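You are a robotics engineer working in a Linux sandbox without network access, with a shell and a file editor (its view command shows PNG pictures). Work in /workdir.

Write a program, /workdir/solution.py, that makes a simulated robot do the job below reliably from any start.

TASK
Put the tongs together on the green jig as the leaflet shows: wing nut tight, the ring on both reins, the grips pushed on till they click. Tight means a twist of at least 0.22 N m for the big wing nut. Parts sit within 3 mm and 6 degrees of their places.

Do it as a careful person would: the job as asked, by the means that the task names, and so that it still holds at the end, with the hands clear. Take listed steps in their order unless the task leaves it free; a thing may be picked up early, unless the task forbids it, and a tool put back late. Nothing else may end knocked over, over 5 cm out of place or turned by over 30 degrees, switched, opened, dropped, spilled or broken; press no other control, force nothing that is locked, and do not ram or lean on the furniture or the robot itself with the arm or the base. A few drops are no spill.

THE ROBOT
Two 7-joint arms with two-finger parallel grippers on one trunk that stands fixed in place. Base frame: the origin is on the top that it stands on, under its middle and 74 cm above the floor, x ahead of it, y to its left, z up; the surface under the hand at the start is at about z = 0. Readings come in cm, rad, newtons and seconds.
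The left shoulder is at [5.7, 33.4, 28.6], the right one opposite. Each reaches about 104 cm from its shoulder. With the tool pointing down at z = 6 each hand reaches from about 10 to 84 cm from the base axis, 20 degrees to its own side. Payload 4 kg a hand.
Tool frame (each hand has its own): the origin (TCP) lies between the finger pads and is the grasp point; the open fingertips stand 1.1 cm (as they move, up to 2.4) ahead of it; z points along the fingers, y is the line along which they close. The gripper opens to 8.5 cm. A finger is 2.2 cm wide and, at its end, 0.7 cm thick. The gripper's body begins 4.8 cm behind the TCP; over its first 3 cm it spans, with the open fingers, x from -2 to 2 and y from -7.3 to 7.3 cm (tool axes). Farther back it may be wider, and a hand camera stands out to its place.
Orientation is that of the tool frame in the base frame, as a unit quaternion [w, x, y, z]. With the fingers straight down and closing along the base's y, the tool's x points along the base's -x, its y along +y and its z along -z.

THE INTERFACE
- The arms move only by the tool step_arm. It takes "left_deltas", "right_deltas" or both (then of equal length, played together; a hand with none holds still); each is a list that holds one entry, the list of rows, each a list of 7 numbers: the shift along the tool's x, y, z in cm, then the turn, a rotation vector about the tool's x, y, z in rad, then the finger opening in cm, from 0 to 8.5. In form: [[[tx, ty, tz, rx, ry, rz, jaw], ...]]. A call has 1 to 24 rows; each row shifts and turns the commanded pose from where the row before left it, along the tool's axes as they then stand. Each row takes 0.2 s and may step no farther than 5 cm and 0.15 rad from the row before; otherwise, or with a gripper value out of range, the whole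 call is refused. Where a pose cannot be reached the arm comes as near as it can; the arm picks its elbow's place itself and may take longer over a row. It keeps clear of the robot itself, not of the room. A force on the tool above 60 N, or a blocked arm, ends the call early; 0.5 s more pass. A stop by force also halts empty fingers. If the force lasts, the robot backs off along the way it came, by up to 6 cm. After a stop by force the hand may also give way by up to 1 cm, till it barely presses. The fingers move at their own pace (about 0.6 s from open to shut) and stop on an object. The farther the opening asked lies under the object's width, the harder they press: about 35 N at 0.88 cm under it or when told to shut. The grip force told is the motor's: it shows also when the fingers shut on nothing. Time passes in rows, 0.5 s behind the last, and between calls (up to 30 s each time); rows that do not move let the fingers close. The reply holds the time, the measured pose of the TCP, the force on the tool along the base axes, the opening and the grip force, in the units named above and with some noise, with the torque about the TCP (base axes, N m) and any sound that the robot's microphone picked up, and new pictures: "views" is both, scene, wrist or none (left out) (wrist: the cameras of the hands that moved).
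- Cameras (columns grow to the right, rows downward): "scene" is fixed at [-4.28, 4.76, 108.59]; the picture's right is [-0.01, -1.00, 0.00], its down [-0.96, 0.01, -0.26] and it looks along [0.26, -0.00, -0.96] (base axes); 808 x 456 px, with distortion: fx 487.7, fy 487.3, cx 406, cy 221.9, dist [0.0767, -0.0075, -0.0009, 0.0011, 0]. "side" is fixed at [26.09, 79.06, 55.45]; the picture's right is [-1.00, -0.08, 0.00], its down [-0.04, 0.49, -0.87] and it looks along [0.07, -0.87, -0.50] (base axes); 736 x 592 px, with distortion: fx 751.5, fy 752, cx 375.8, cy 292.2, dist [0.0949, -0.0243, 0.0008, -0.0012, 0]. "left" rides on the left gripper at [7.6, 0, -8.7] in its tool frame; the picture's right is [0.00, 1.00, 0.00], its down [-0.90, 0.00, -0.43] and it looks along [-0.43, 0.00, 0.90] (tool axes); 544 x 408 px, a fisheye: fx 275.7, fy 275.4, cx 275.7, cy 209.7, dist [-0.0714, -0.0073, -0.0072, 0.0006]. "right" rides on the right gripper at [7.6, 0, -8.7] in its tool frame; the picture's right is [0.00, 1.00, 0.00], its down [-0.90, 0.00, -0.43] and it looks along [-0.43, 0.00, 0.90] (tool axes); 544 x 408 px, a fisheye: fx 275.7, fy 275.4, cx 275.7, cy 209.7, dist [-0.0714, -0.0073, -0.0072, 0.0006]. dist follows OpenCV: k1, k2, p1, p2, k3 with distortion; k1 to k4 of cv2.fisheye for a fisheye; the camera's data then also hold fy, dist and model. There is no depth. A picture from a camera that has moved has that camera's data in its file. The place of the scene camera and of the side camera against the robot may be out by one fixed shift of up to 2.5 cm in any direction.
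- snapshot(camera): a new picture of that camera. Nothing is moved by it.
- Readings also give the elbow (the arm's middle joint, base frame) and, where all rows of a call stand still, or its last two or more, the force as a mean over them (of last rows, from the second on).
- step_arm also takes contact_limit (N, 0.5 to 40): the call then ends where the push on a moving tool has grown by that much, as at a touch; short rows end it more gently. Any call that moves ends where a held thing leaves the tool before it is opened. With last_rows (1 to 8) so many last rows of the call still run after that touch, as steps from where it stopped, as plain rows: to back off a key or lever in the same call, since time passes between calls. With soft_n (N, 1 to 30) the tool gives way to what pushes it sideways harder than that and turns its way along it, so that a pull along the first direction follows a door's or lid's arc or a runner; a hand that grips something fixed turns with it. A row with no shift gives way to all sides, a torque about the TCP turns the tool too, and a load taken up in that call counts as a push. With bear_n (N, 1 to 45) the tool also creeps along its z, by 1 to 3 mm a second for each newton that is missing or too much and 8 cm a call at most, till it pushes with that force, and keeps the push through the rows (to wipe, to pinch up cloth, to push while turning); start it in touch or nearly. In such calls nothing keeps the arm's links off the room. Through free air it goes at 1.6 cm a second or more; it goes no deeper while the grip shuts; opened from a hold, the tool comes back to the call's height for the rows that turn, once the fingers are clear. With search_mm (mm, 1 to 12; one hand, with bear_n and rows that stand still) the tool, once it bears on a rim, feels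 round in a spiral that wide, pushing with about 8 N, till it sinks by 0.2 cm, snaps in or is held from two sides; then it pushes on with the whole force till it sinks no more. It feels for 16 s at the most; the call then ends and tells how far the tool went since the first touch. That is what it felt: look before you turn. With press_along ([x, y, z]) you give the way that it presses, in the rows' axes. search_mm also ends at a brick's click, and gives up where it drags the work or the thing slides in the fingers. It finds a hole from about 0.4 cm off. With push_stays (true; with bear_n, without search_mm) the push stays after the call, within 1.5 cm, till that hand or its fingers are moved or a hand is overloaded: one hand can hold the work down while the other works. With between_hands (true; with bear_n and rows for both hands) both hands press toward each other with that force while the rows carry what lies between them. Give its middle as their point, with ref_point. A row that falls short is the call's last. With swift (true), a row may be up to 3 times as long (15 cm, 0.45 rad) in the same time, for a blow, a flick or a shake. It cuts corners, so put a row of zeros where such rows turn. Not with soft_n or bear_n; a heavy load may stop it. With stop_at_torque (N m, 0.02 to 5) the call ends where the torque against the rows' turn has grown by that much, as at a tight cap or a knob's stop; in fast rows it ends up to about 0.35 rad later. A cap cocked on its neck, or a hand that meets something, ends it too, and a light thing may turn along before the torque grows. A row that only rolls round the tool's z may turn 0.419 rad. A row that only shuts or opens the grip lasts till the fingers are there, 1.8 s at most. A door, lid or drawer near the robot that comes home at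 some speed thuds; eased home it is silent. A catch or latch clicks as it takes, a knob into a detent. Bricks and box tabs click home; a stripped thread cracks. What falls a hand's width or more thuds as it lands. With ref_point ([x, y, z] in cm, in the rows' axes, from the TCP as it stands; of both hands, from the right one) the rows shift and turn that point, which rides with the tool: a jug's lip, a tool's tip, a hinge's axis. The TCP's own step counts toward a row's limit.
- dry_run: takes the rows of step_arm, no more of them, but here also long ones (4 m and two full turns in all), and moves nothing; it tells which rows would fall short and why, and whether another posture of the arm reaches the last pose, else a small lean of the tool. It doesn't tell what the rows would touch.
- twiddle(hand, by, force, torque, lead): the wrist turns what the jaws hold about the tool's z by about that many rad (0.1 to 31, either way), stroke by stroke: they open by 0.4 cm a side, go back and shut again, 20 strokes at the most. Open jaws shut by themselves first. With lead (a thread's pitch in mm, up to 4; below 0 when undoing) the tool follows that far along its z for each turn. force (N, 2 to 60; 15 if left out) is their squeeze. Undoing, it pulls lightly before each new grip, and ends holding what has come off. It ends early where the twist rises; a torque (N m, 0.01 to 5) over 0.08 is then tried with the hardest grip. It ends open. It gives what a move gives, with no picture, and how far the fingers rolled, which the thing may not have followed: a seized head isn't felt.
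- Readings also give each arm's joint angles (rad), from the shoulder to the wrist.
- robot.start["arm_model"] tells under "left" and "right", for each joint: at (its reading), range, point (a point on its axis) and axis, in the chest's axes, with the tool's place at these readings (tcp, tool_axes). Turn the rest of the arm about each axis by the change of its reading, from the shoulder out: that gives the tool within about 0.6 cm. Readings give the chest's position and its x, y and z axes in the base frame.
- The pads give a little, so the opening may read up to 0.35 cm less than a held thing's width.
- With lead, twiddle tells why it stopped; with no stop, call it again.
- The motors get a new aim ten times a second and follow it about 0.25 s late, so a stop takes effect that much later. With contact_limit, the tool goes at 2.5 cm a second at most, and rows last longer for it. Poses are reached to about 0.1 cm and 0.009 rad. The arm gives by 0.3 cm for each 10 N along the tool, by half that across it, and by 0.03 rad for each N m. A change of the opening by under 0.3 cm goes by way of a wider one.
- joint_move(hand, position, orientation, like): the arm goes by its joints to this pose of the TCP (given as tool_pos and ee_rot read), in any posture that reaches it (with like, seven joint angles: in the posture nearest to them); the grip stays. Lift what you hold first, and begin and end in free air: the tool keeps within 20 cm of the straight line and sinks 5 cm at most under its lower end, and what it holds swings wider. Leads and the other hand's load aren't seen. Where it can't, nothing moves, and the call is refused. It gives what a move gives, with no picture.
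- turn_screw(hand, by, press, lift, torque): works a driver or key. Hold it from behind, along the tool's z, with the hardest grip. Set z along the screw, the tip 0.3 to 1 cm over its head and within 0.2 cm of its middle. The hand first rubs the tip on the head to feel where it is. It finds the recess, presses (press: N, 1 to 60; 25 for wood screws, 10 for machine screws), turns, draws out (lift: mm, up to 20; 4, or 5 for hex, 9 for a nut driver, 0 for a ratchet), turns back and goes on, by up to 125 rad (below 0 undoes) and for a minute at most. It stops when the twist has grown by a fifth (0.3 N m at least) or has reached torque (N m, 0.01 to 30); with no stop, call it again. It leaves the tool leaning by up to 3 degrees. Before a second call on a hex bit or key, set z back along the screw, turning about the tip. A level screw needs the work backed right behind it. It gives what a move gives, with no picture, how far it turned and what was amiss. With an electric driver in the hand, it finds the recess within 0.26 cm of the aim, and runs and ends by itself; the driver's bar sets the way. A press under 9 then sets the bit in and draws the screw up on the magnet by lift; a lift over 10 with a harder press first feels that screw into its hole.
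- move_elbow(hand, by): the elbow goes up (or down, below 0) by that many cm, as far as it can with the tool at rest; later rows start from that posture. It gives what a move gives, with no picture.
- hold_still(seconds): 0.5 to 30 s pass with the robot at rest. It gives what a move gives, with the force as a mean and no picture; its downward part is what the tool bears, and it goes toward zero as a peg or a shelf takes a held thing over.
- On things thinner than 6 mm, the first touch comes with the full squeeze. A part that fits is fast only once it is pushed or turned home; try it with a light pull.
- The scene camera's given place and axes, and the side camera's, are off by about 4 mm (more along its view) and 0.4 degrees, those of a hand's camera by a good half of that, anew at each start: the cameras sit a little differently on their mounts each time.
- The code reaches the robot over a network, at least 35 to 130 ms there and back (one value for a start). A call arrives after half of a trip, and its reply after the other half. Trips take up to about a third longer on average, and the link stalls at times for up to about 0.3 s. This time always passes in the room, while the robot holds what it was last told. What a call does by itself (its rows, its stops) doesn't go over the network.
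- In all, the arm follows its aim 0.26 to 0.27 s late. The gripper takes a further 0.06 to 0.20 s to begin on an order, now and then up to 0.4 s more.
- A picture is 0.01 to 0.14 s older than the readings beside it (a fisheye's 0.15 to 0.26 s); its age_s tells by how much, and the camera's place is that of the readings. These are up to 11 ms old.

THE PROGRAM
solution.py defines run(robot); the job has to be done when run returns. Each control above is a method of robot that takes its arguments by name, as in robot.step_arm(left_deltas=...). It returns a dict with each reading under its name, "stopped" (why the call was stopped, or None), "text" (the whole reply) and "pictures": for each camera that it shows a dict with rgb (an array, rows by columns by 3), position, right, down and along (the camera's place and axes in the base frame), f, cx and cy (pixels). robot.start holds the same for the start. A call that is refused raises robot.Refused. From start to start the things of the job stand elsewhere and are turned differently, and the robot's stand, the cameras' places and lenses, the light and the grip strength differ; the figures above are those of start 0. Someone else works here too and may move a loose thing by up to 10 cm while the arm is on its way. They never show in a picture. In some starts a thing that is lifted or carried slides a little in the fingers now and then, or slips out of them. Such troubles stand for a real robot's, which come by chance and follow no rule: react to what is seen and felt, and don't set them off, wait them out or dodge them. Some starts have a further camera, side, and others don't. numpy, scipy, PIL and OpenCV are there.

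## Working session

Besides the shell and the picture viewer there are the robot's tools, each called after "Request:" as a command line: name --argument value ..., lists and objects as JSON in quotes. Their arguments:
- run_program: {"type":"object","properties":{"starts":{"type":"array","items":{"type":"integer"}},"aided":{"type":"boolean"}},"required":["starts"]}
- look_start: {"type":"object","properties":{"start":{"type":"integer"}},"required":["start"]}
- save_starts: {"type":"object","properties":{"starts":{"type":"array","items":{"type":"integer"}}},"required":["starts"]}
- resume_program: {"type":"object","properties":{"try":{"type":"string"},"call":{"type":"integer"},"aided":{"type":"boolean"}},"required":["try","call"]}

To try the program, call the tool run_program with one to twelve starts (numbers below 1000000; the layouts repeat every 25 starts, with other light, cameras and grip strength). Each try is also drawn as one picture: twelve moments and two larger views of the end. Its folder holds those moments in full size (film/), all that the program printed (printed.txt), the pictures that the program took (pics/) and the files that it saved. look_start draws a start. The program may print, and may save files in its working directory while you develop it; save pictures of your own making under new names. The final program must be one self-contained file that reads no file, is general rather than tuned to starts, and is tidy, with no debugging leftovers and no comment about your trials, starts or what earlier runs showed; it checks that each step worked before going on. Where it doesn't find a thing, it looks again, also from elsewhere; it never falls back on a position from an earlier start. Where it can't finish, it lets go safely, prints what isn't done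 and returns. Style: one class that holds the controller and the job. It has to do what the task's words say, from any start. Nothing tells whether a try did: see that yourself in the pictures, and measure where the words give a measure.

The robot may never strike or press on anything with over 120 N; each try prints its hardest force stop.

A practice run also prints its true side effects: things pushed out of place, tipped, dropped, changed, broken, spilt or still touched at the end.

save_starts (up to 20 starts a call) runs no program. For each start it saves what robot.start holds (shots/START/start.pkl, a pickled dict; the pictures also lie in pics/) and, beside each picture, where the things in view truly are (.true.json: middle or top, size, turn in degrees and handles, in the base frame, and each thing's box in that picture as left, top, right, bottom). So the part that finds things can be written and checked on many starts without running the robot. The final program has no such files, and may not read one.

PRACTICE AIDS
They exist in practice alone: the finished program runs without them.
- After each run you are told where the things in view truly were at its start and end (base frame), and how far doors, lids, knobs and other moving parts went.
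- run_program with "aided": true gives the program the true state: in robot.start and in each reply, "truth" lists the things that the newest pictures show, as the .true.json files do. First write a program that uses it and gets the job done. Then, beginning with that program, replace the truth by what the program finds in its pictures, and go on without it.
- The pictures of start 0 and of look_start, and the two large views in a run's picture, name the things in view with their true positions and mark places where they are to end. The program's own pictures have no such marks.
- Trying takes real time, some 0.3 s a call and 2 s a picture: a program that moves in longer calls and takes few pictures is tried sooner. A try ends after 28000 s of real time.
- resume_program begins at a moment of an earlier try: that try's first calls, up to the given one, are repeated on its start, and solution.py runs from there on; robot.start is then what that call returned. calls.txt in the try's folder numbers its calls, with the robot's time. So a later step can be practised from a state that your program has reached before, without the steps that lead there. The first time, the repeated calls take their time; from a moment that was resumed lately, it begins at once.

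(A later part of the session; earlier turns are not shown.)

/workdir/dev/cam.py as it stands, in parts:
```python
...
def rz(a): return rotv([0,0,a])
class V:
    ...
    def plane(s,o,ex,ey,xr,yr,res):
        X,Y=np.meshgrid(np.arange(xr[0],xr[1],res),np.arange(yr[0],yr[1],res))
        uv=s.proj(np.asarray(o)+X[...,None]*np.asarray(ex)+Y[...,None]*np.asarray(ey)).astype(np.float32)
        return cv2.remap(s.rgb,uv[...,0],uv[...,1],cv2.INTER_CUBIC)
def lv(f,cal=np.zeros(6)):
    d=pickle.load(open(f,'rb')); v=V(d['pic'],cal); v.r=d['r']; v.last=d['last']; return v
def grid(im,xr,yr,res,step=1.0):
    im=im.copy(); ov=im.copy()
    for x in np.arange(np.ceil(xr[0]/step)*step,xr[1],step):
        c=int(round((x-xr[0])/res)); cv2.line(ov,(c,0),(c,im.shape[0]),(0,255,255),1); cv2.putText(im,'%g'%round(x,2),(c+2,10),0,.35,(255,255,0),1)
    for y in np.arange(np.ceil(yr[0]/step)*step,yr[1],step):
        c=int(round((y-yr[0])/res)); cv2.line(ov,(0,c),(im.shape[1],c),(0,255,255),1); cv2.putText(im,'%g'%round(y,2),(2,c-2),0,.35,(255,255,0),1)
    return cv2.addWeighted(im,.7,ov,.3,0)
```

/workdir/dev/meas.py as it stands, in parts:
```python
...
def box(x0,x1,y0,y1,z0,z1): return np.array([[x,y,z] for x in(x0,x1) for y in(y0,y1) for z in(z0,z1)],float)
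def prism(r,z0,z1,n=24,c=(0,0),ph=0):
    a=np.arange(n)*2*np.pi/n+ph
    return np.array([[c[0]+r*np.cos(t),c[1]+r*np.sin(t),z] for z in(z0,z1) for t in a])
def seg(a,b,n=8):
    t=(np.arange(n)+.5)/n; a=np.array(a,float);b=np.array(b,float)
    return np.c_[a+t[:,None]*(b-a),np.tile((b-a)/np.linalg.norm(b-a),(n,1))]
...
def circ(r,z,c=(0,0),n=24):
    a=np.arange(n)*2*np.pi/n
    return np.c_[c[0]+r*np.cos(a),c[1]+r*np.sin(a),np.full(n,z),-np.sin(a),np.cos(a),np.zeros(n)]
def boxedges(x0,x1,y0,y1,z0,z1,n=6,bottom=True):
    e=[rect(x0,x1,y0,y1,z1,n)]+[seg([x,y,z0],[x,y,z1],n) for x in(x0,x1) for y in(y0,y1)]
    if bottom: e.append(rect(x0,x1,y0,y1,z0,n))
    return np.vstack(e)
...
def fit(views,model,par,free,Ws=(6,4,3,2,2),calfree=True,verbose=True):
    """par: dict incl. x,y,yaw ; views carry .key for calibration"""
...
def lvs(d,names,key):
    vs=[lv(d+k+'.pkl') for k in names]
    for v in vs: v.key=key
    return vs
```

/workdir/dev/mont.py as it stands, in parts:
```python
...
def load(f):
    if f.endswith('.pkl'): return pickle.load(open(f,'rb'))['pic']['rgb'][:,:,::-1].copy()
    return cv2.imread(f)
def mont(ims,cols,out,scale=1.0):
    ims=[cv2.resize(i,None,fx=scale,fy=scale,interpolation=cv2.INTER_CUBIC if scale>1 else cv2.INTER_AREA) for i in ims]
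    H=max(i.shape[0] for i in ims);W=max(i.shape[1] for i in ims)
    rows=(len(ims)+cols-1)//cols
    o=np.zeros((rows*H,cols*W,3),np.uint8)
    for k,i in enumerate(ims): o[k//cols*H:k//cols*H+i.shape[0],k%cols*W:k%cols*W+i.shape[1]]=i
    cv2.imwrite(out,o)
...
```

View /tmp/a.png

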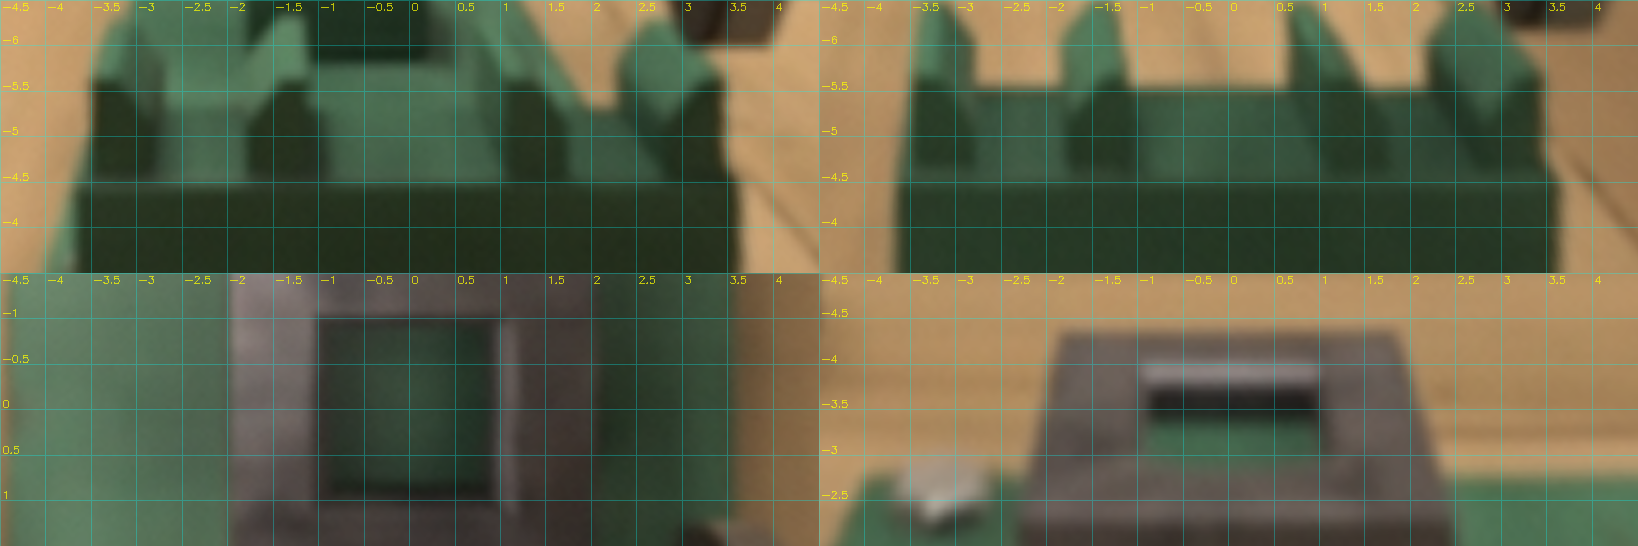

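View /tmp/b.png

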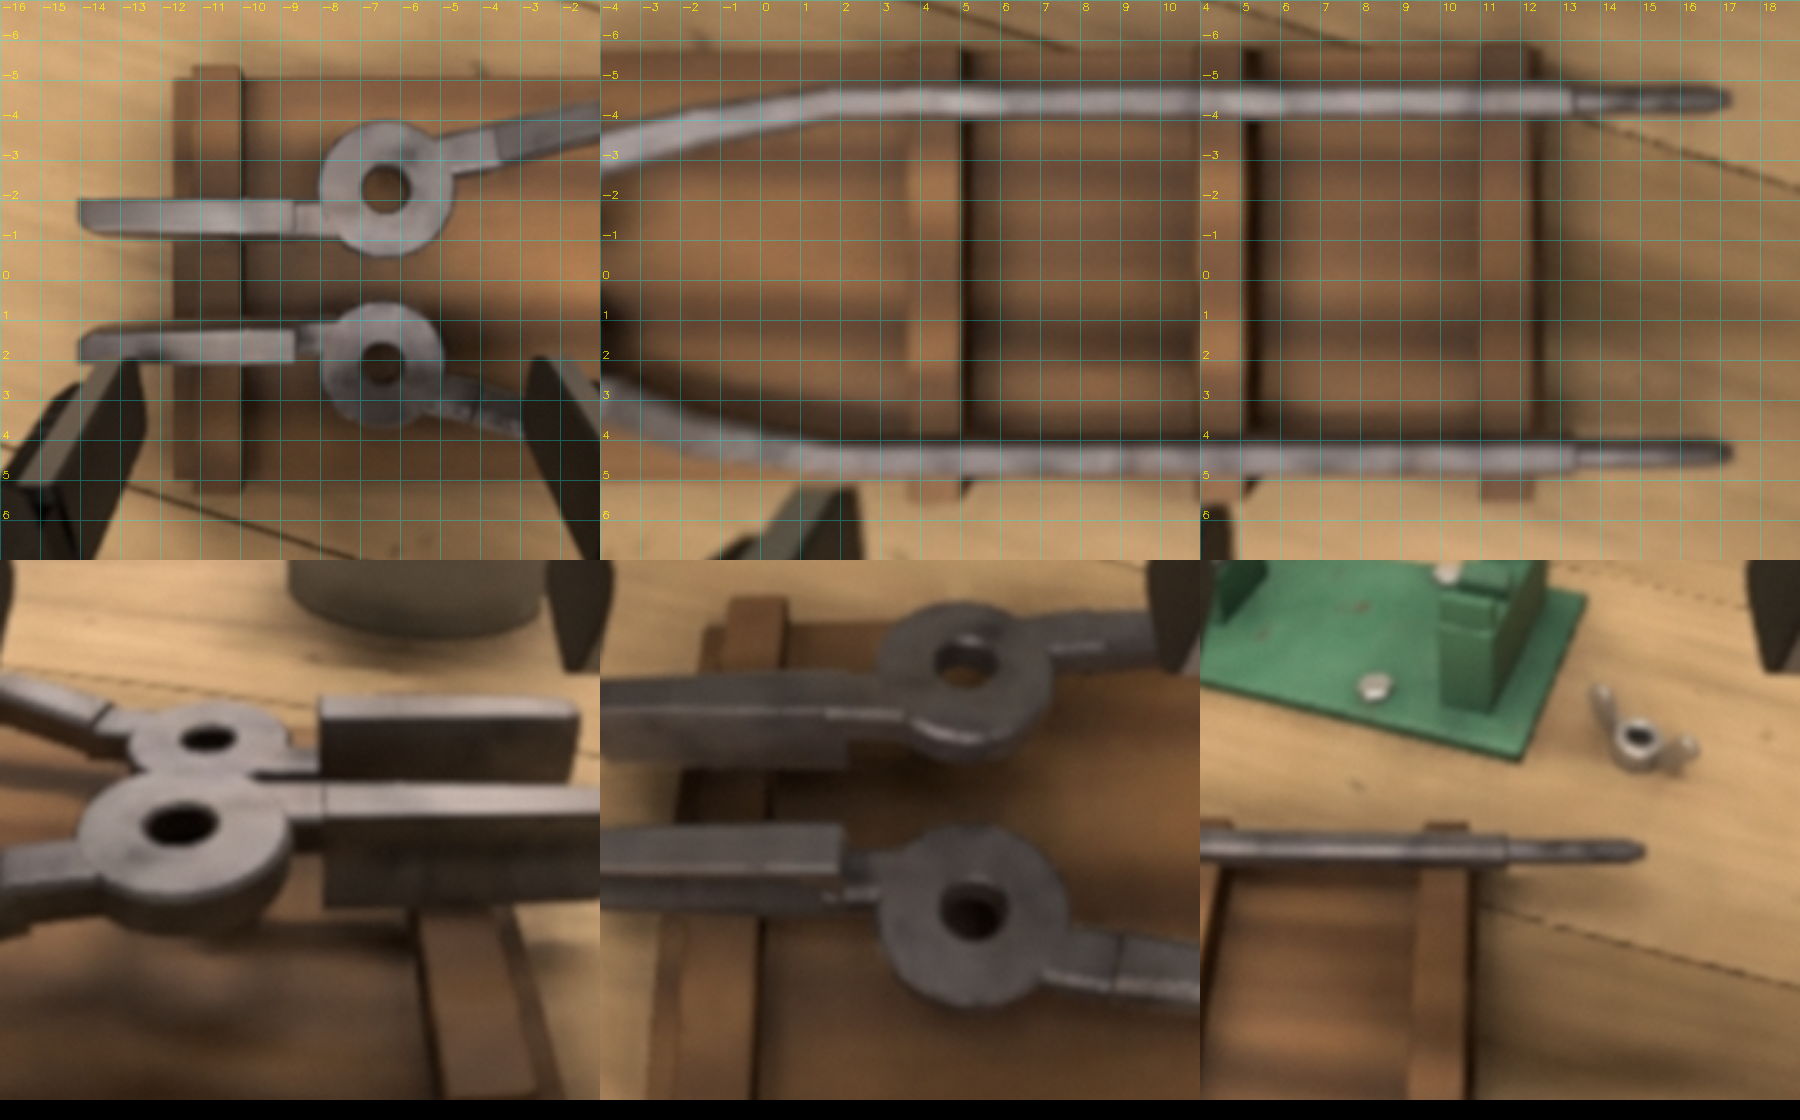

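```bash
cd /workdir/dev; cat > m3.py <<'EOF'
from meas import *; from mont import mont
d='/workdir/runs/004_start1/'
J=pickle.load(open('jig1.par','rb')); C={k:v for k,v in J.items() if k[0] in 'RL'}
def bar(A,B,wa,wb,ha,hb,n=8):
    A=np.array(A,float);B=np.array(B,float)
    Pa=[A+[0,sy*wa,sz*ha] for sy in(-1,1) for sz in(-1,1)]; Pb=[B+[0,sy*wb,sz*hb] for sy in(-1,1) for sz in(-1,1)]
    return np.vstack([seg(a,b,n) for a,b in zip(Pa,Pb)]),np.array(Pa+Pb)
def half(p):
    g=lambda k:p[k]; H=g('H')
    E=[circ(g('br'),-H),circ(g('br'),g('bt')),circ(g('hr'),-H,n=16),circ(g('hr'),g('bt'),n=16)]; S=[prism(g('br'),-H,g('bt'))]
    j=(g('j0'),g('j1'),g('jy0'),g('jy1'),-H,H); E.append(boxedges(*j,8)); S.append(box(*j))
    K=[([g('ax'),g('ay'),g('az')],g('aw'),g('ah')),([g('bx'),g('by'),g('bz')],g('bw'),g('bh')),([g('cx'),g('ry'),0],g('cw'),g('ch')),([g('dx'),g('ry'),0],g('dw'),g('dh'))]
    for a,b in zip(K,K[1:]):
        e,s=bar(a[0],b[0],a[1],b[1],a[2],b[2],16 if b is K[-1] else 6); E.append(e); S.append(s)
    e,s=bar([g('dx'),g('ry'),0],[g('ex')-.4,g('ry'),0],g('tw'),g('tw'),0,0); E.append(e)
    E.append(seg([g('ex'),g('ry')-.05,0],[g('ex'),g('ry')+.05,0],3)); E.append(seg([g('dx'),g('ry')-.2,g('dh')],[g('dx'),g('ry')+.2,g('dh')],3));E.append(seg([g('dx'),g('ry')-.2,-g('dh')],[g('dx'),g('ry')+.2,-g('dh')],3))
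    return np.vstack(E),S
def pair(p):
    E,S=half(p); F=np.array([1,-1,-1]); o=np.array([0,-p['sep'],0]); o2=np.array([p['dx2'],p['sep'],0]); R=rz(p['a2'])
    return np.vstack([np.c_[E[:,:3]+o,E[:,3:]],np.c_[(E[:,:3]*F)@R.T+o2,(E[:,3:]*F)@R.T]]),[s+o for s in S]+[(s*F)@R.T+o2 for s in S]
vs=lvs(d,['t0','t1','t2','t5','t6','t7','t8','t9'],'R')
R=rz(np.radians(-72)); o=np.array([20.8,-6.9,0])+R@[-6.4,0.1,0]
par=dict(C,x=o[0],y=o[1],z=2.6,yaw=np.radians(-72),sep=2.15,dx2=0,a2=0,H=1,br=1.6,bt=-.12,hr=.56,j0=-7.5,j1=-2.2,jy0=.2,jy1=1.05,ax=2.7,ay=-.95,az=-.45,aw=.45,ah=.45,bx=5.2,by=-1.7,bz=-.2,bw=.42,bh=.42,cx=8,ry=-2.3,cw=.4,ch=.4,dx=19.8,dw=.38,dh=.38,ex=23.6,tw=.3)
par,ims=fit(vs,pair,par,['x','y','yaw','sep','dx2','a2'],(4,3,2))
par,ims=fit(vs,pair,par,[k for k in par if k not in C],(3,2,2,1.5))
mont([ims[i] for i in (1,2,3,4,5,6)],3,'/tmp/a.png')
EOF
python3 m3.py
cat > m4.py <<'EOF'
from meas import *; from mont import mont
d='/workdir/runs/004_start1/'
J=pickle.load(open('jig1.par','rb')); CR=np.array([J[f'R{i}'] for i in range(6)]);CL=np.array([J[f'L{i}'] for i in range(6)])
ims=[]
def pl(n,cal,o,ex,ey,xr,yr,st=.5):
    res=(xr[1]-xr[0])/450
    ims.append(grid(lv(d+n+'.pkl',cal).plane(o,ex,ey,xr,yr,res),xr,yr,res,st)[:,:,::-1])
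Z=np.array([0,0,-1.])
R=rz(np.radians(66)); pl('n2',CR,[36.5,-20.7,0],R[:,0],Z,(-2.7,2.7),(-3.2,.8)); pl('n4',CR,[36.5,-20.7,0],R[:,0],Z,(-2.7,2.7),(-3.2,.8)); pl('n1',CR,[36.5,-20.7,1.1],R[:,0],R[:,1],(-2.7,2.7),(-2,2))
R=rz(np.radians(-103)); pl('g0',CR,[39.6,-38.2,1.1],R[:,0],R[:,1],(-4.7,4.7),(-3,3),1);pl('g2',CR,np.array([39.6,-38.2,1.1])-4.25*R[:,0],R[:,1],Z,(-1.7,1.7),(-1.3,1.3))
R=rz(np.radians(1)); pl('r1',CL,np.array([49.2,9.3,0])-.7*R[:,0],R[:,1],Z,(-3.7,3.7),(-3.6,1));pl('r0',CL,np.array([49.2,9.3,2]),R[:,1],R[:,0],(-3.7,3.7),(-2,2))
pl('b1',CL,[40.5,17,0],[0,1,0],Z,(-3.5,3.5),(-4.8,.6)); pl('b0',CL,[40.5,17,0.55],[0,1,0],[1,0,0],(-2,2),(-1.5,1.5));pl('b0',CL,[40.5,17,4.3],[0,1,0],[1,0,0],(-2,2),(-1.5,1.5))
R=rz(np.radians(-112)); pl('p0',CL,[35.6,28.4,2.45],R[:,0],R[:,1],(-4.7,4.7),(-3,3),1); pl('p1',CL,[35.6,28.4,0],R[:,0],Z,(-4.7,4.7),(-4,2),1)
mont(ims,4,'/tmp/b.png')
EOF
python3 m4.py
```

```text
med 0.464 2625 {'x': 18.812, 'y': -0.834, 'yaw': -1.2543, 'sep': 2.201, 'dx2': -0.014, 'a2': 0.001}
med 0.254 2756 {'x': 18.792, 'y': -0.818, 'z': 2.541, 'yaw': -1.2535, 'sep': 2.201, 'dx2': -0.007, 'a2': -0.001, 'H': 0.967, 'br': 1.648, 'bt': -0.136, 'hr': 0.545, 'j0': -7.409, 'j1': -2.211, 'jy0': 0.213, 'jy1': 1.004, 'ax': 2.713, 'ay': -1.097, 'az': -0.381, 'aw': 0.583, 'ah': 0.428, 'bx': 4.904, 'by': -1.729, 'bz': 0.034, 'bw': 0.533, 'bh': 0.389, 'cx': 8.281, 'ry': -2.32, 'cw': 0.437, 'ch': 0.28, 'dx': 19.706, 'dw': 0.436, 'dh': 0.248, 'ex': 23.82, 'tw': 0.38}
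```

View /tmp/a.png

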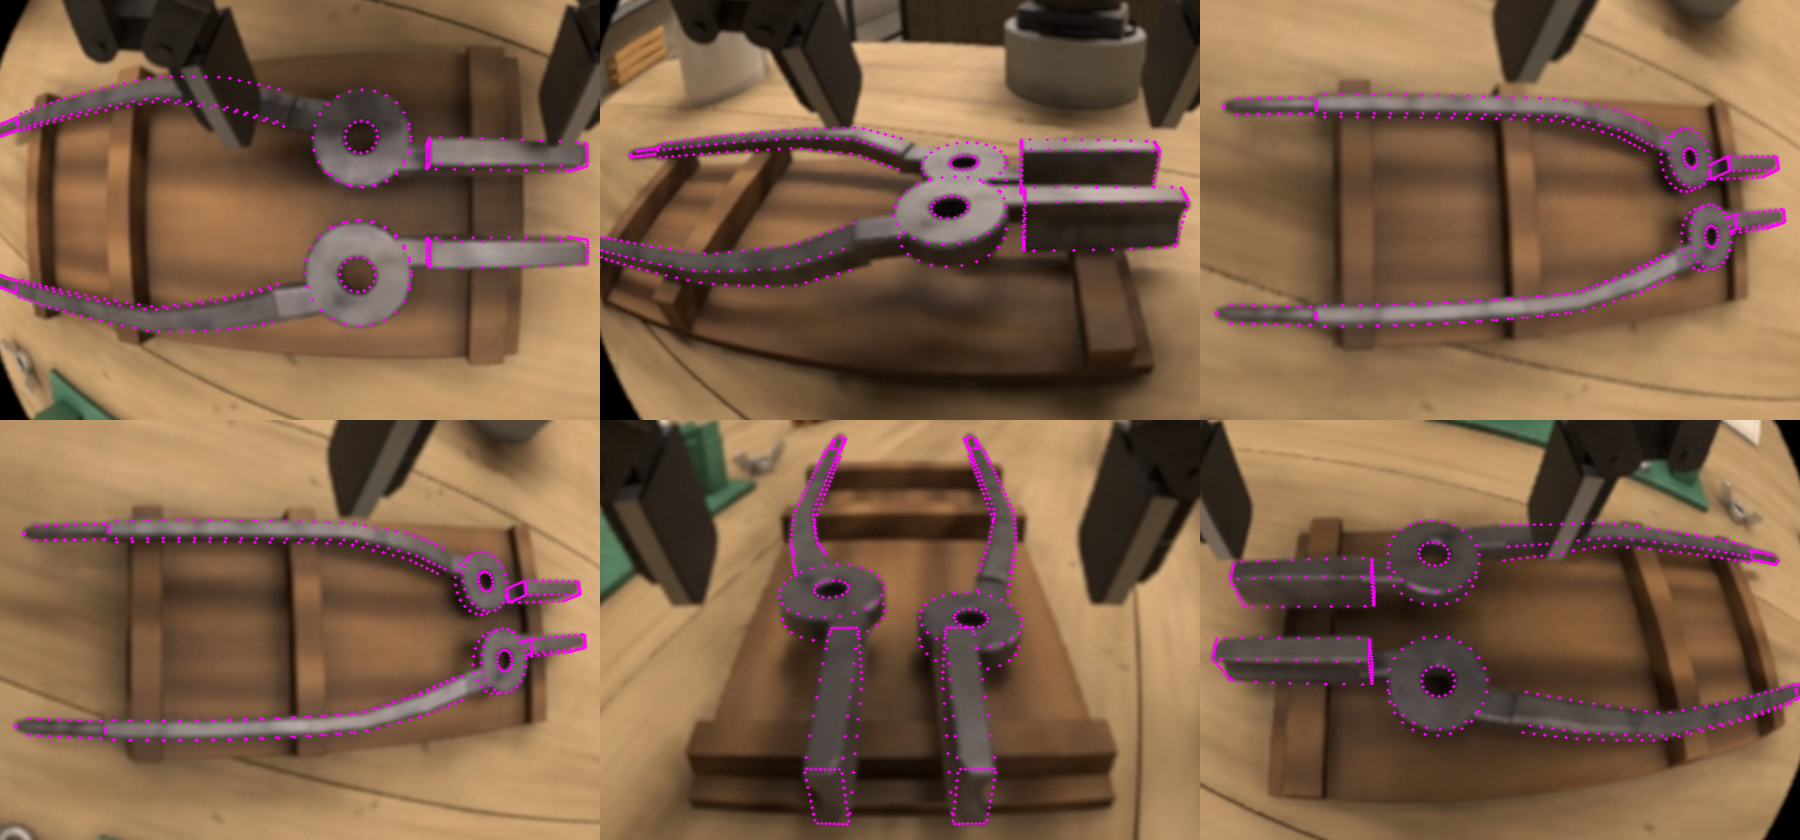

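View /tmp/b.png

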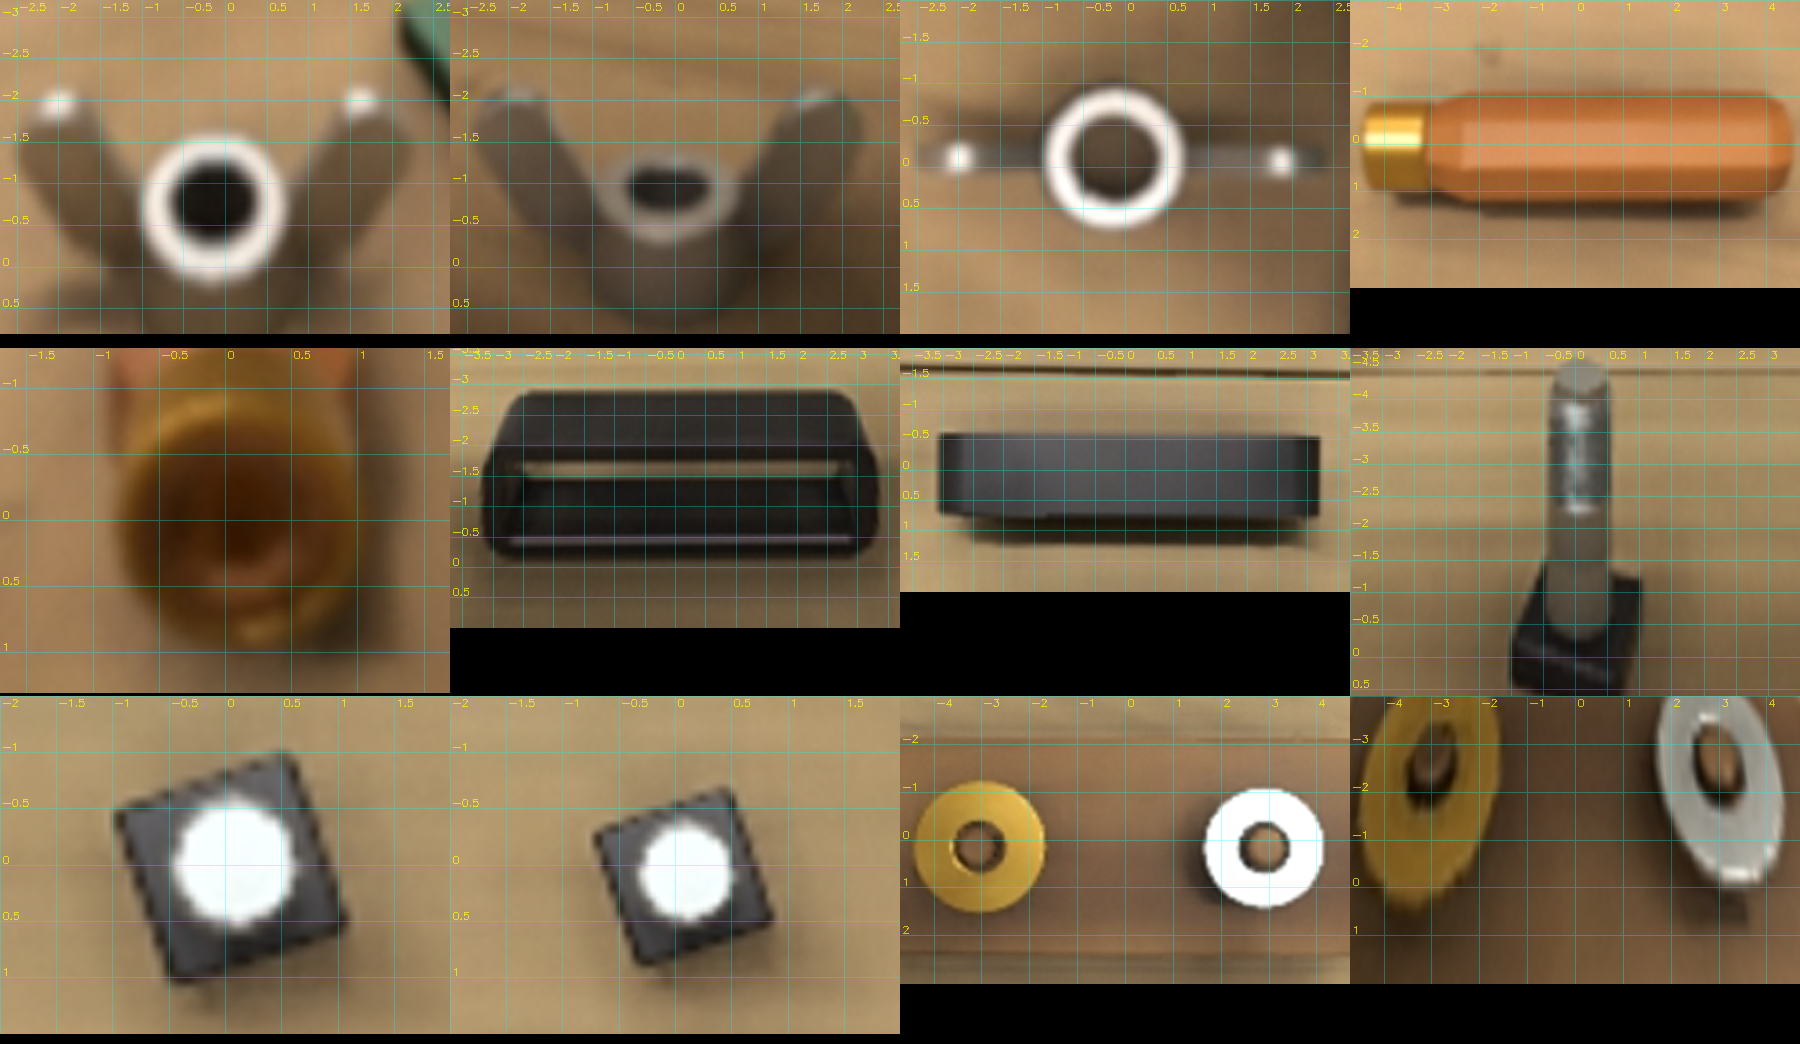

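```bash
cd /workdir/dev; cat > m5.py <<'EOF'
from m_jig import *
d='/workdir/runs/004_start1/'
par=pickle.load(open('jig1.par','rb'))
for n,k in [('j%d'%i,'R') for i in range(15)]+[('lj%d'%i,'L') for i in range(4)]:
    vs=lvs(d,[n],k); p,_=fit(vs,jig,dict(par,z=0),['x','y','z','yaw'],(3,2,2),verbose=False)
    v=vs[0]; h='right' if k=='R' else 'left'
    q=v.last[h+'_ee_rot']; Rt=Rot.from_quat([*q[1:],q[0]]).as_matrix()
    print(n,np.round([p['x']-par['x'],p['y']-par['y'],p['z']],3),round(p['yaw']-par['yaw'],4),'cam in tool',((v.p0-v.last[h+'_tool_pos'])@Rt).round(2),Rot.from_matrix(Rt.T@v.R0).as_rotvec().round(4),v.pic['age_s'], list(v.r)[:6] if n=='j0' else '')
EOF
python3 m5.py
```

```text
j0 [-0.004 -0.006  0.009] 0.0013 cam in tool [ 7.49 -0.03 -8.65] [-0.349  -0.3503  1.5419] 0.194 ['stopped', 'text', 'taken', 'truth']
j1 [ 0.022 -0.009 -0.029] 0.0 cam in tool [ 7.51 -0.09 -8.63] [-0.3484 -0.3472  1.5423] 0.195 
j2 [ 0.015 -0.007 -0.04 ] 0.0009 cam in tool [ 7.48 -0.07 -8.62] [-0.3473 -0.3474  1.5427] 0.189 
j3 [ 0.054 -0.017 -0.011] 0.0003 cam in tool [ 7.54 -0.09 -8.62] [-0.3498 -0.3468  1.5418] 0.204 
j4 [-0.015 -0.001  0.011] 0.0025 cam in tool [ 7.54 -0.11 -8.6 ] [-0.3517 -0.3479  1.5413] 0.191 
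j5 [-0.036  0.002  0.066] 0.0026 cam in tool [ 7.64 -0.09 -8.65] [-0.3506 -0.3501  1.5416] 0.192 
j6 [-0.027  0.008  0.012] -0.0001 cam in tool [ 7.49 -0.   -8.6 ] [-0.3504 -0.3488  1.542 ] 0.2 
j7 [ 0.004 -0.002  0.005] -0.0006 cam in tool [ 7.49  0.04 -8.62] [-0.3491 -0.3476  1.5425] 0.208 
j8 [0.003 0.008 0.071] -0.0011 cam in tool [ 7.47  0.04 -8.68] [-0.3486 -0.3486  1.5407] 0.188 
j9 [ 0.015 -0.015 -0.01 ] -0.0017 cam in tool [ 7.52  0.07 -8.63] [-0.3482 -0.3482  1.5413] 0.208 
j10 [-0.01  -0.016  0.024] 0.0017 cam in tool [ 7.52  0.09 -8.67] [-0.348  -0.3475  1.5419] 0.185 
j11 [ 0.029 -0.006  0.035] 0.0014 cam in tool [ 7.61  0.11 -8.62] [-0.3471 -0.35    1.542 ] 0.194 
j12 [0.028 0.001 0.004] 0.0002 cam in tool [ 7.65  0.   -8.6 ] [-0.3496 -0.3501  1.5428] 0.189 
j13 [ 0.034  0.003 -0.01 ] -0.0035 cam in tool [ 7.69 -0.09 -8.68] [-0.3505 -0.3502  1.5412] 0.209 
j14 [-0.033  0.001  0.003] -0.0012 cam in tool [ 7.66  0.   -8.61] [-0.3499 -0.3492  1.5416] 0.202 
lj0 [0.013 0.077 0.028] -0.0014 cam in tool [ 7.65  0.01 -8.68] [-0.3502 -0.3481  1.5424] 0.245 
lj1 [-0.03  -0.009  0.021] -0.0075 cam in tool [ 7.59 -0.06 -8.66] [-0.3489 -0.3496  1.5398] 0.247 
lj2 [-0.114  0.019  0.025] -0.0055 cam in tool [ 7.57 -0.04 -8.68] [-0.348  -0.3493  1.5415] 0.235 
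lj3 [-0.01   0.024 -0.034] -0.0027 cam in tool [ 7.57 -0.02 -8.64] [-0.3469 -0.3481  1.5413] 0.244 
```

```bash
cd /workdir; cat > dev/base2.py <<'EOF'
import pickle, time
import numpy as np, cv2
from scipy.spatial.transform import Rotation as Rot
np.set_printoptions(precision=3,suppress=True,linewidth=160)
def quat(q): return Rot.from_quat([q[1],q[2],q[3],q[0]]).as_matrix()
def rotv(v): return Rot.from_rotvec(v).as_matrix()
def logr(R): return Rot.from_matrix(R).as_rotvec()
def rz(a): return rotv([0,0,a])
DOWN=np.diag([-1.,1,-1]); D=np.pi/180; Z=np.array([0,0,1.])
def down(yaw=0,pitch=0): return rz(yaw)@rotv([0,-pitch,0])@DOWN
def tip(w): return 1.1+(np.sqrt(5.715**2-(w/2-.49)**2)-4.3)*.92
class H:
    def __init__(s,robot,h):
        s.robot=robot; s.h=h; s.r=robot.start; s.jaw=min(8.5,s.r[h+'_gripper_width']); s.sync()
    def sync(s): s.cp,s.cR=s.pos,s.rot
    pos=property(lambda s:np.array(s.r[s.h+'_tool_pos'],float))
    rot=property(lambda s:quat(s.r[s.h+'_ee_rot']))
    def show(s,tag=''):
        r=s.r;h=s.h
        print(h[0],tag,s.pos,'e',(s.pos-s.cp).round(2),logr(s.rot@s.cR.T),'F',r[h+'_force'],'T',r[h+'_ft_torque'],'w',r[h+'_gripper_width'],r[h+'_grip_force'],r['stopped'] or '',*[f'{k}={v}' for k,v in r.items() if not k.startswith(('left','right','chest')) and k not in('stopped','text','time','pictures','truth')])
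    def move(s,p=None,R=None,jaw=None,step=3.,turn=.14,rest=0,tag=None,**kw):
        p0,R0=s.cp,s.cR
        p=p0 if p is None else np.array(p,float); R=R0 if R is None else R
        if jaw is not None: s.jaw=jaw
        w=logr(R0.T@R)
        n=int(max(1,np.ceil(np.linalg.norm(p-p0)/step),np.ceil(np.linalg.norm(w)/turn)))
        rows=[list(map(float,[*((R0@rotv(w*i/n)).T@(p-p0)/n),*(w/n),s.jaw])) for i in range(n)]+[[0,0,0,0,0,0,s.jaw]]*rest
        s.cp,s.cR=p,R
        for i in range(0,len(rows),24):
            s.r=s.robot.step_arm(**{s.h+'_deltas':[rows[i:i+24]]},**kw)
            if s.r['stopped']: break
        if tag is not None or s.r['stopped']: s.show(tag or '')
        if s.r['stopped'] or np.linalg.norm(s.pos-s.cp)>.8: s.sync()
        return s.r
    def grip(s,w,tag='grip'): s.move(jaw=w,rest=2,tag=tag)
    def fine(s,p,R=None,n=3,drop=.3,tag=None):
        R=s.cR if R is None else R
        s.move(p+Z*drop*(n+1),R,step=2); s.move(p+Z*drop*n,R,tag=tag)
        for k in range(n-1,-1,-1):
            s.move(p+Z*drop*k+s.cp-s.pos,s.cR@s.rot.T@R,tag=tag and tag+str((s.pos-p).round(2)))
    def snap(s,name,cam=None):
        cam=cam or s.h
        r=s.robot.snapshot(camera=cam); p=r['pictures'][cam]
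        pickle.dump(dict(pic=p,r={k:v for k,v in r.items() if k!='pictures'},last={k:v for k,v in s.r.items() if k!='pictures'}),open(name+'.pkl','wb'))
        return p
    def truth(s,name): return [(t['centre'],t['yaw'],t['tilt']) for t in s.r['truth'] if name in t['name']]
EOF
cat dev/base2.py > solution.py; cat >> solution.py <<'EOF'
def run(robot):
    L=H(robot,'left'); R=H(robot,'right')
    J=np.array([39.49,-.97,0]); JY=-89.85*D; JR=rz(JY)
    R.move([35,-35,25])
    for w in (0,2.5,6.5):
        L.move([30,12,5],down(0),w,rest=2)
        L.move([30,12,0.5],step=.1,contact_limit=3,tag=f'touch{w} model {tip(w):.2f}')
        L.move([30,12,5])
    L.move([35,15,12],down(-72*D),3)
    L.fine(np.array([40.5,17,4.6]),tag='b')
    L.snap('b_pre'); L.grip(0); L.move(L.cp+5*Z,rest=2); L.snap('b_held')
    L.move(J+Z*12,down(JY)); L.fine(J+Z*(4.6+4.2),down(JY),tag='p'); L.snap('b_over')
    L.move(L.cp-Z*1.2,step=.1,contact_limit=4,tag='in'); L.snap('b_in')
    L.grip(3); L.move(L.cp+5*Z,rest=2); L.snap('b_done'); print(L.robot.snapshot(camera='scene')['truth'])
    T=np.array([18.79,-.78,0]); TR=rz(-1.2535)
    for sgn in (-1,1):
        g=np.array([4.2,sgn*1.5,0]); a=sgn*16*D
        P=T+TR@([0,sgn*2.2,0]+g)
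        L.move(L.cp*[1,1,0]+Z*14); L.move(P+Z*12,down(-1.2535+a),2.6)
        gz=2.6-.9+2.4
        L.fine(P+Z*gz,tag='t'); L.snap(f't{sgn}_pre'); L.grip(0); L.move(L.cp+9*Z,rest=2,tag='up'); L.snap(f't{sgn}_held')
        L.move(J+JR@g+Z*13,down(JY+a)); L.fine(J+JR@g+Z*(gz+2.25+4),down(JY+a),tag='p'); L.snap(f't{sgn}_over')
        L.move(L.cp-Z*4.3,step=.2,contact_limit=5,tag='in'); L.snap(f't{sgn}_in')
        L.grip(1.8); L.move(L.cp+7*Z,rest=2); L.snap(f't{sgn}_done'); L.snap(f't{sgn}_side','side')
        W=np.array([36.8,31.2,0]) if sgn<0 else np.array([34.5,25.6,0])
        L.move(W+Z*12,down(-22*D-90*D),4)
        L.fine(W+Z*(2.2-.25+2.35),tag='w'); L.snap(f'w{sgn}_pre'); L.grip(0); L.move(L.cp+8*Z,rest=2,tag='up'); L.snap(f'w{sgn}_held')
        L.move(J+Z*13,down(JY)); L.fine(J+Z*(7.6+.3+2.1),down(JY),tag='p'); L.snap(f'w{sgn}_over')
        L.move(L.cp-Z*3.5,step=.2,contact_limit=3,tag='in'); L.snap(f'w{sgn}_in')
        L.grip(3.5); L.move(L.cp+7*Z,rest=2); L.snap(f'w{sgn}_done'); L.snap(f'w{sgn}_side','side')
    L.move([35,30,25],jaw=8.5)
EOF
```

```text
(no output)
```

Request:
run_program --starts '[1]' --aided true

```text
start 1: the program ran to its end; ended at 147 s after 131 calls; force stops 0; side effects: none; picture: runs/005_start1/film.png
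truly, at the start (base frame, cm): pivot bolt middle [40.5, 17.0, 2.2], turned 108.0 degrees; grooved tong half middle [18.6, -9.3, 2.6], turned -119.0 degrees; brass washer middle [36.8, 31.2, 2.3], turned -112.0 degrees; grooved tong half middle [23.9, -7.6, 2.6], turned 124.0 degrees; steel washer middle [34.5, 25.6, 2.3], turned -112.0 degrees; rein ring middle [49.2, 9.3, 1.0], turned -179.0 degrees; big wing nut middle [36.5, -20.7, 1.1], turned 66.0 degrees; wooden grip middle [27.4, -47.6, 1.1], turned -78.0 degrees; wooden grip middle [39.6, -38.2, 1.1], turned -103.0 degrees; leaflet middle [67.2, -13.1, 13.3], turned -93.0 degrees; peg board middle [35.6, 28.4, 1.4], turned -112.0 degrees; tong rest middle [20.8, -6.9, 1.1], turned -72.0 degrees
truly, at the end (base frame, cm): pivot bolt middle [39.5, -1.0, 5.5], turned 90.0 degrees; grooved tong half middle [35.4, -7.6, 3.9], turned 91.0 degrees; brass washer middle [36.8, 31.2, 2.3], turned -112.0 degrees; grooved tong half middle [40.1, -9.1, 4.7], turned 89.0 degrees; steel washer middle [34.5, 25.6, 2.3], turned -112.0 degrees; rein ring middle [49.2, 9.3, 1.0], turned -179.0 degrees; big wing nut middle [36.5, -20.7, 1.1], turned 66.0 degrees; wooden grip middle [27.4, -47.6, 1.1], turned -78.0 degrees; wooden grip middle [39.6, -38.2, 1.1], turned -103.0 degrees; peg board middle [35.6, 28.4, 1.4], turned -112.0 degrees; tong rest middle [20.8, -6.9, 1.1], turned -72.0 degrees; leaflet middle [67.2, -13.1, 13.3], turned -93.0 degrees
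F [0.4, -1.0, -2.1] T [-0.03, -0.04, -0.02] w 1.16 43.8 
l in [41.02 -5.14  6.23] e [-0.09 -0.04  0.01] [-0.002  0.001 -0.001] F [0.4, 0.5, -1.5] T [-0.07, -0.03, -0.02] w 1.16 43.7 stopped in row 22 (left hand): the force on the tool changed by as much as was asked; the commanded pose now lies on the row's line, as far along as the tool got stopped in row 22 (left hand)=the force on the tool changed by as much as was asked; the commanded pose now lies on the row's line, as far along as the tool got
l grip [41.1  -5.16  6.24] e [ 0.08 -0.02  0.01] [0. 0. 0.] F [-0.2, -0.2, 0.3] T [-0.04, 0.0, 0.01] w 1.8 0.1 
l w [34.58 23.5   8.65] e [ 0.08 -2.1   3.45] [ 0.005 -0.004  0.009] F [0.3, 0.0, 0.6] T [0.01, 0.0, -0.01] w 3.96 0.0 
l w[ 0.08 -2.1   4.35] [34.36 23.99  7.67] e [-0.14 -1.61  2.77] [ 0.005 -0.004  0.007] F [0.1, -0.5, 0.0] T [0.01, 0.01, -0.04] w 3.96 0.1 
l w[-0.14 -1.61  3.37] [34.25 24.26  6.95] e [-0.25 -1.34  2.35] [ 0.004 -0.012  0.007] F [0.4, -0.2, -0.5] T [-0.02, -0.01, -0.01] w 3.96 0.1 
l w[-0.25 -1.34  2.65] [34.15 24.46  6.55] e [-0.35 -1.14  2.25] [ 0.011 -0.012  0.014] F [-0.1, 0.4, -0.6] T [0.04, 0.0, 0.01] w 3.96 0.1 
l grip [34.14 24.49  6.52] e [-0.01  0.03 -0.03] [-0.003  0.    -0.003] F [-0.3, -0.6, -0.5] T [0.02, 0.03, -0.04] w 0.0 35.3 
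l up [34.17 24.4  14.67] e [ 0.02 -0.06  0.12] [-0.003  0.    -0.003] F [0.5, -0.3, 0.0] T [0.03, 0.0, -0.01] w 0.0 35.3 
l p [39.65 -1.12 11.1 ] e [ 0.16 -0.15  0.2 ] [-0.001  0.004 -0.005] F [0.0, 0.3, -0.2] T [-0.01, -0.01, 0.01] w 0.0 35.1 
l p[ 0.16 -0.15  1.1 ] [39.38 -0.92 10.59] e [ 0.05 -0.1   0.19] [-0.004 -0.001 -0.002] F [-0.3, -0.2, 0.1] T [0.02, 0.0, 0.03] w 0.0 34.9 
l p[-0.11  0.05  0.59] [39.48 -0.95 10.38] e [ 0.04 -0.08  0.27] [-0.006  0.003  0.001] F [0.3, 0.3, 0.0] T [0.02, -0.03, 0.01] w 0.0 35.2 
l p[-0.01  0.02  0.38] [39.41 -0.88 10.03] e [-0.04  0.01  0.3 ] [-0.001 -0.004 -0.005] F [-1.4, 0.8, 1.7] T [0.01, -0.03, -0.03] w 0.0 34.5 
l in [39.42 -0.88 10.03] e [-0.03  0.01  3.8 ] [ 0.    -0.003 -0.005] F [0.8, -0.1, 0.4] T [0.0, 0.02, 0.02] w 0.0 35.1 stopped in row 3 (left hand): the force on the tool changed by as much as was asked; the commanded pose now lies on the row's line, as far along as the tool got stopped in row 3 (left hand)=the force on the tool changed by as much as was asked; the commanded pose now lies on the row's line, as far along as the tool got
l grip [39.42 -0.88 10.03] e [0. 0. 0.] [0. 0. 0.] F [0.3, -0.1, -0.3] T [0.04, 0.01, 0.01] w 3.5 0.1
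```

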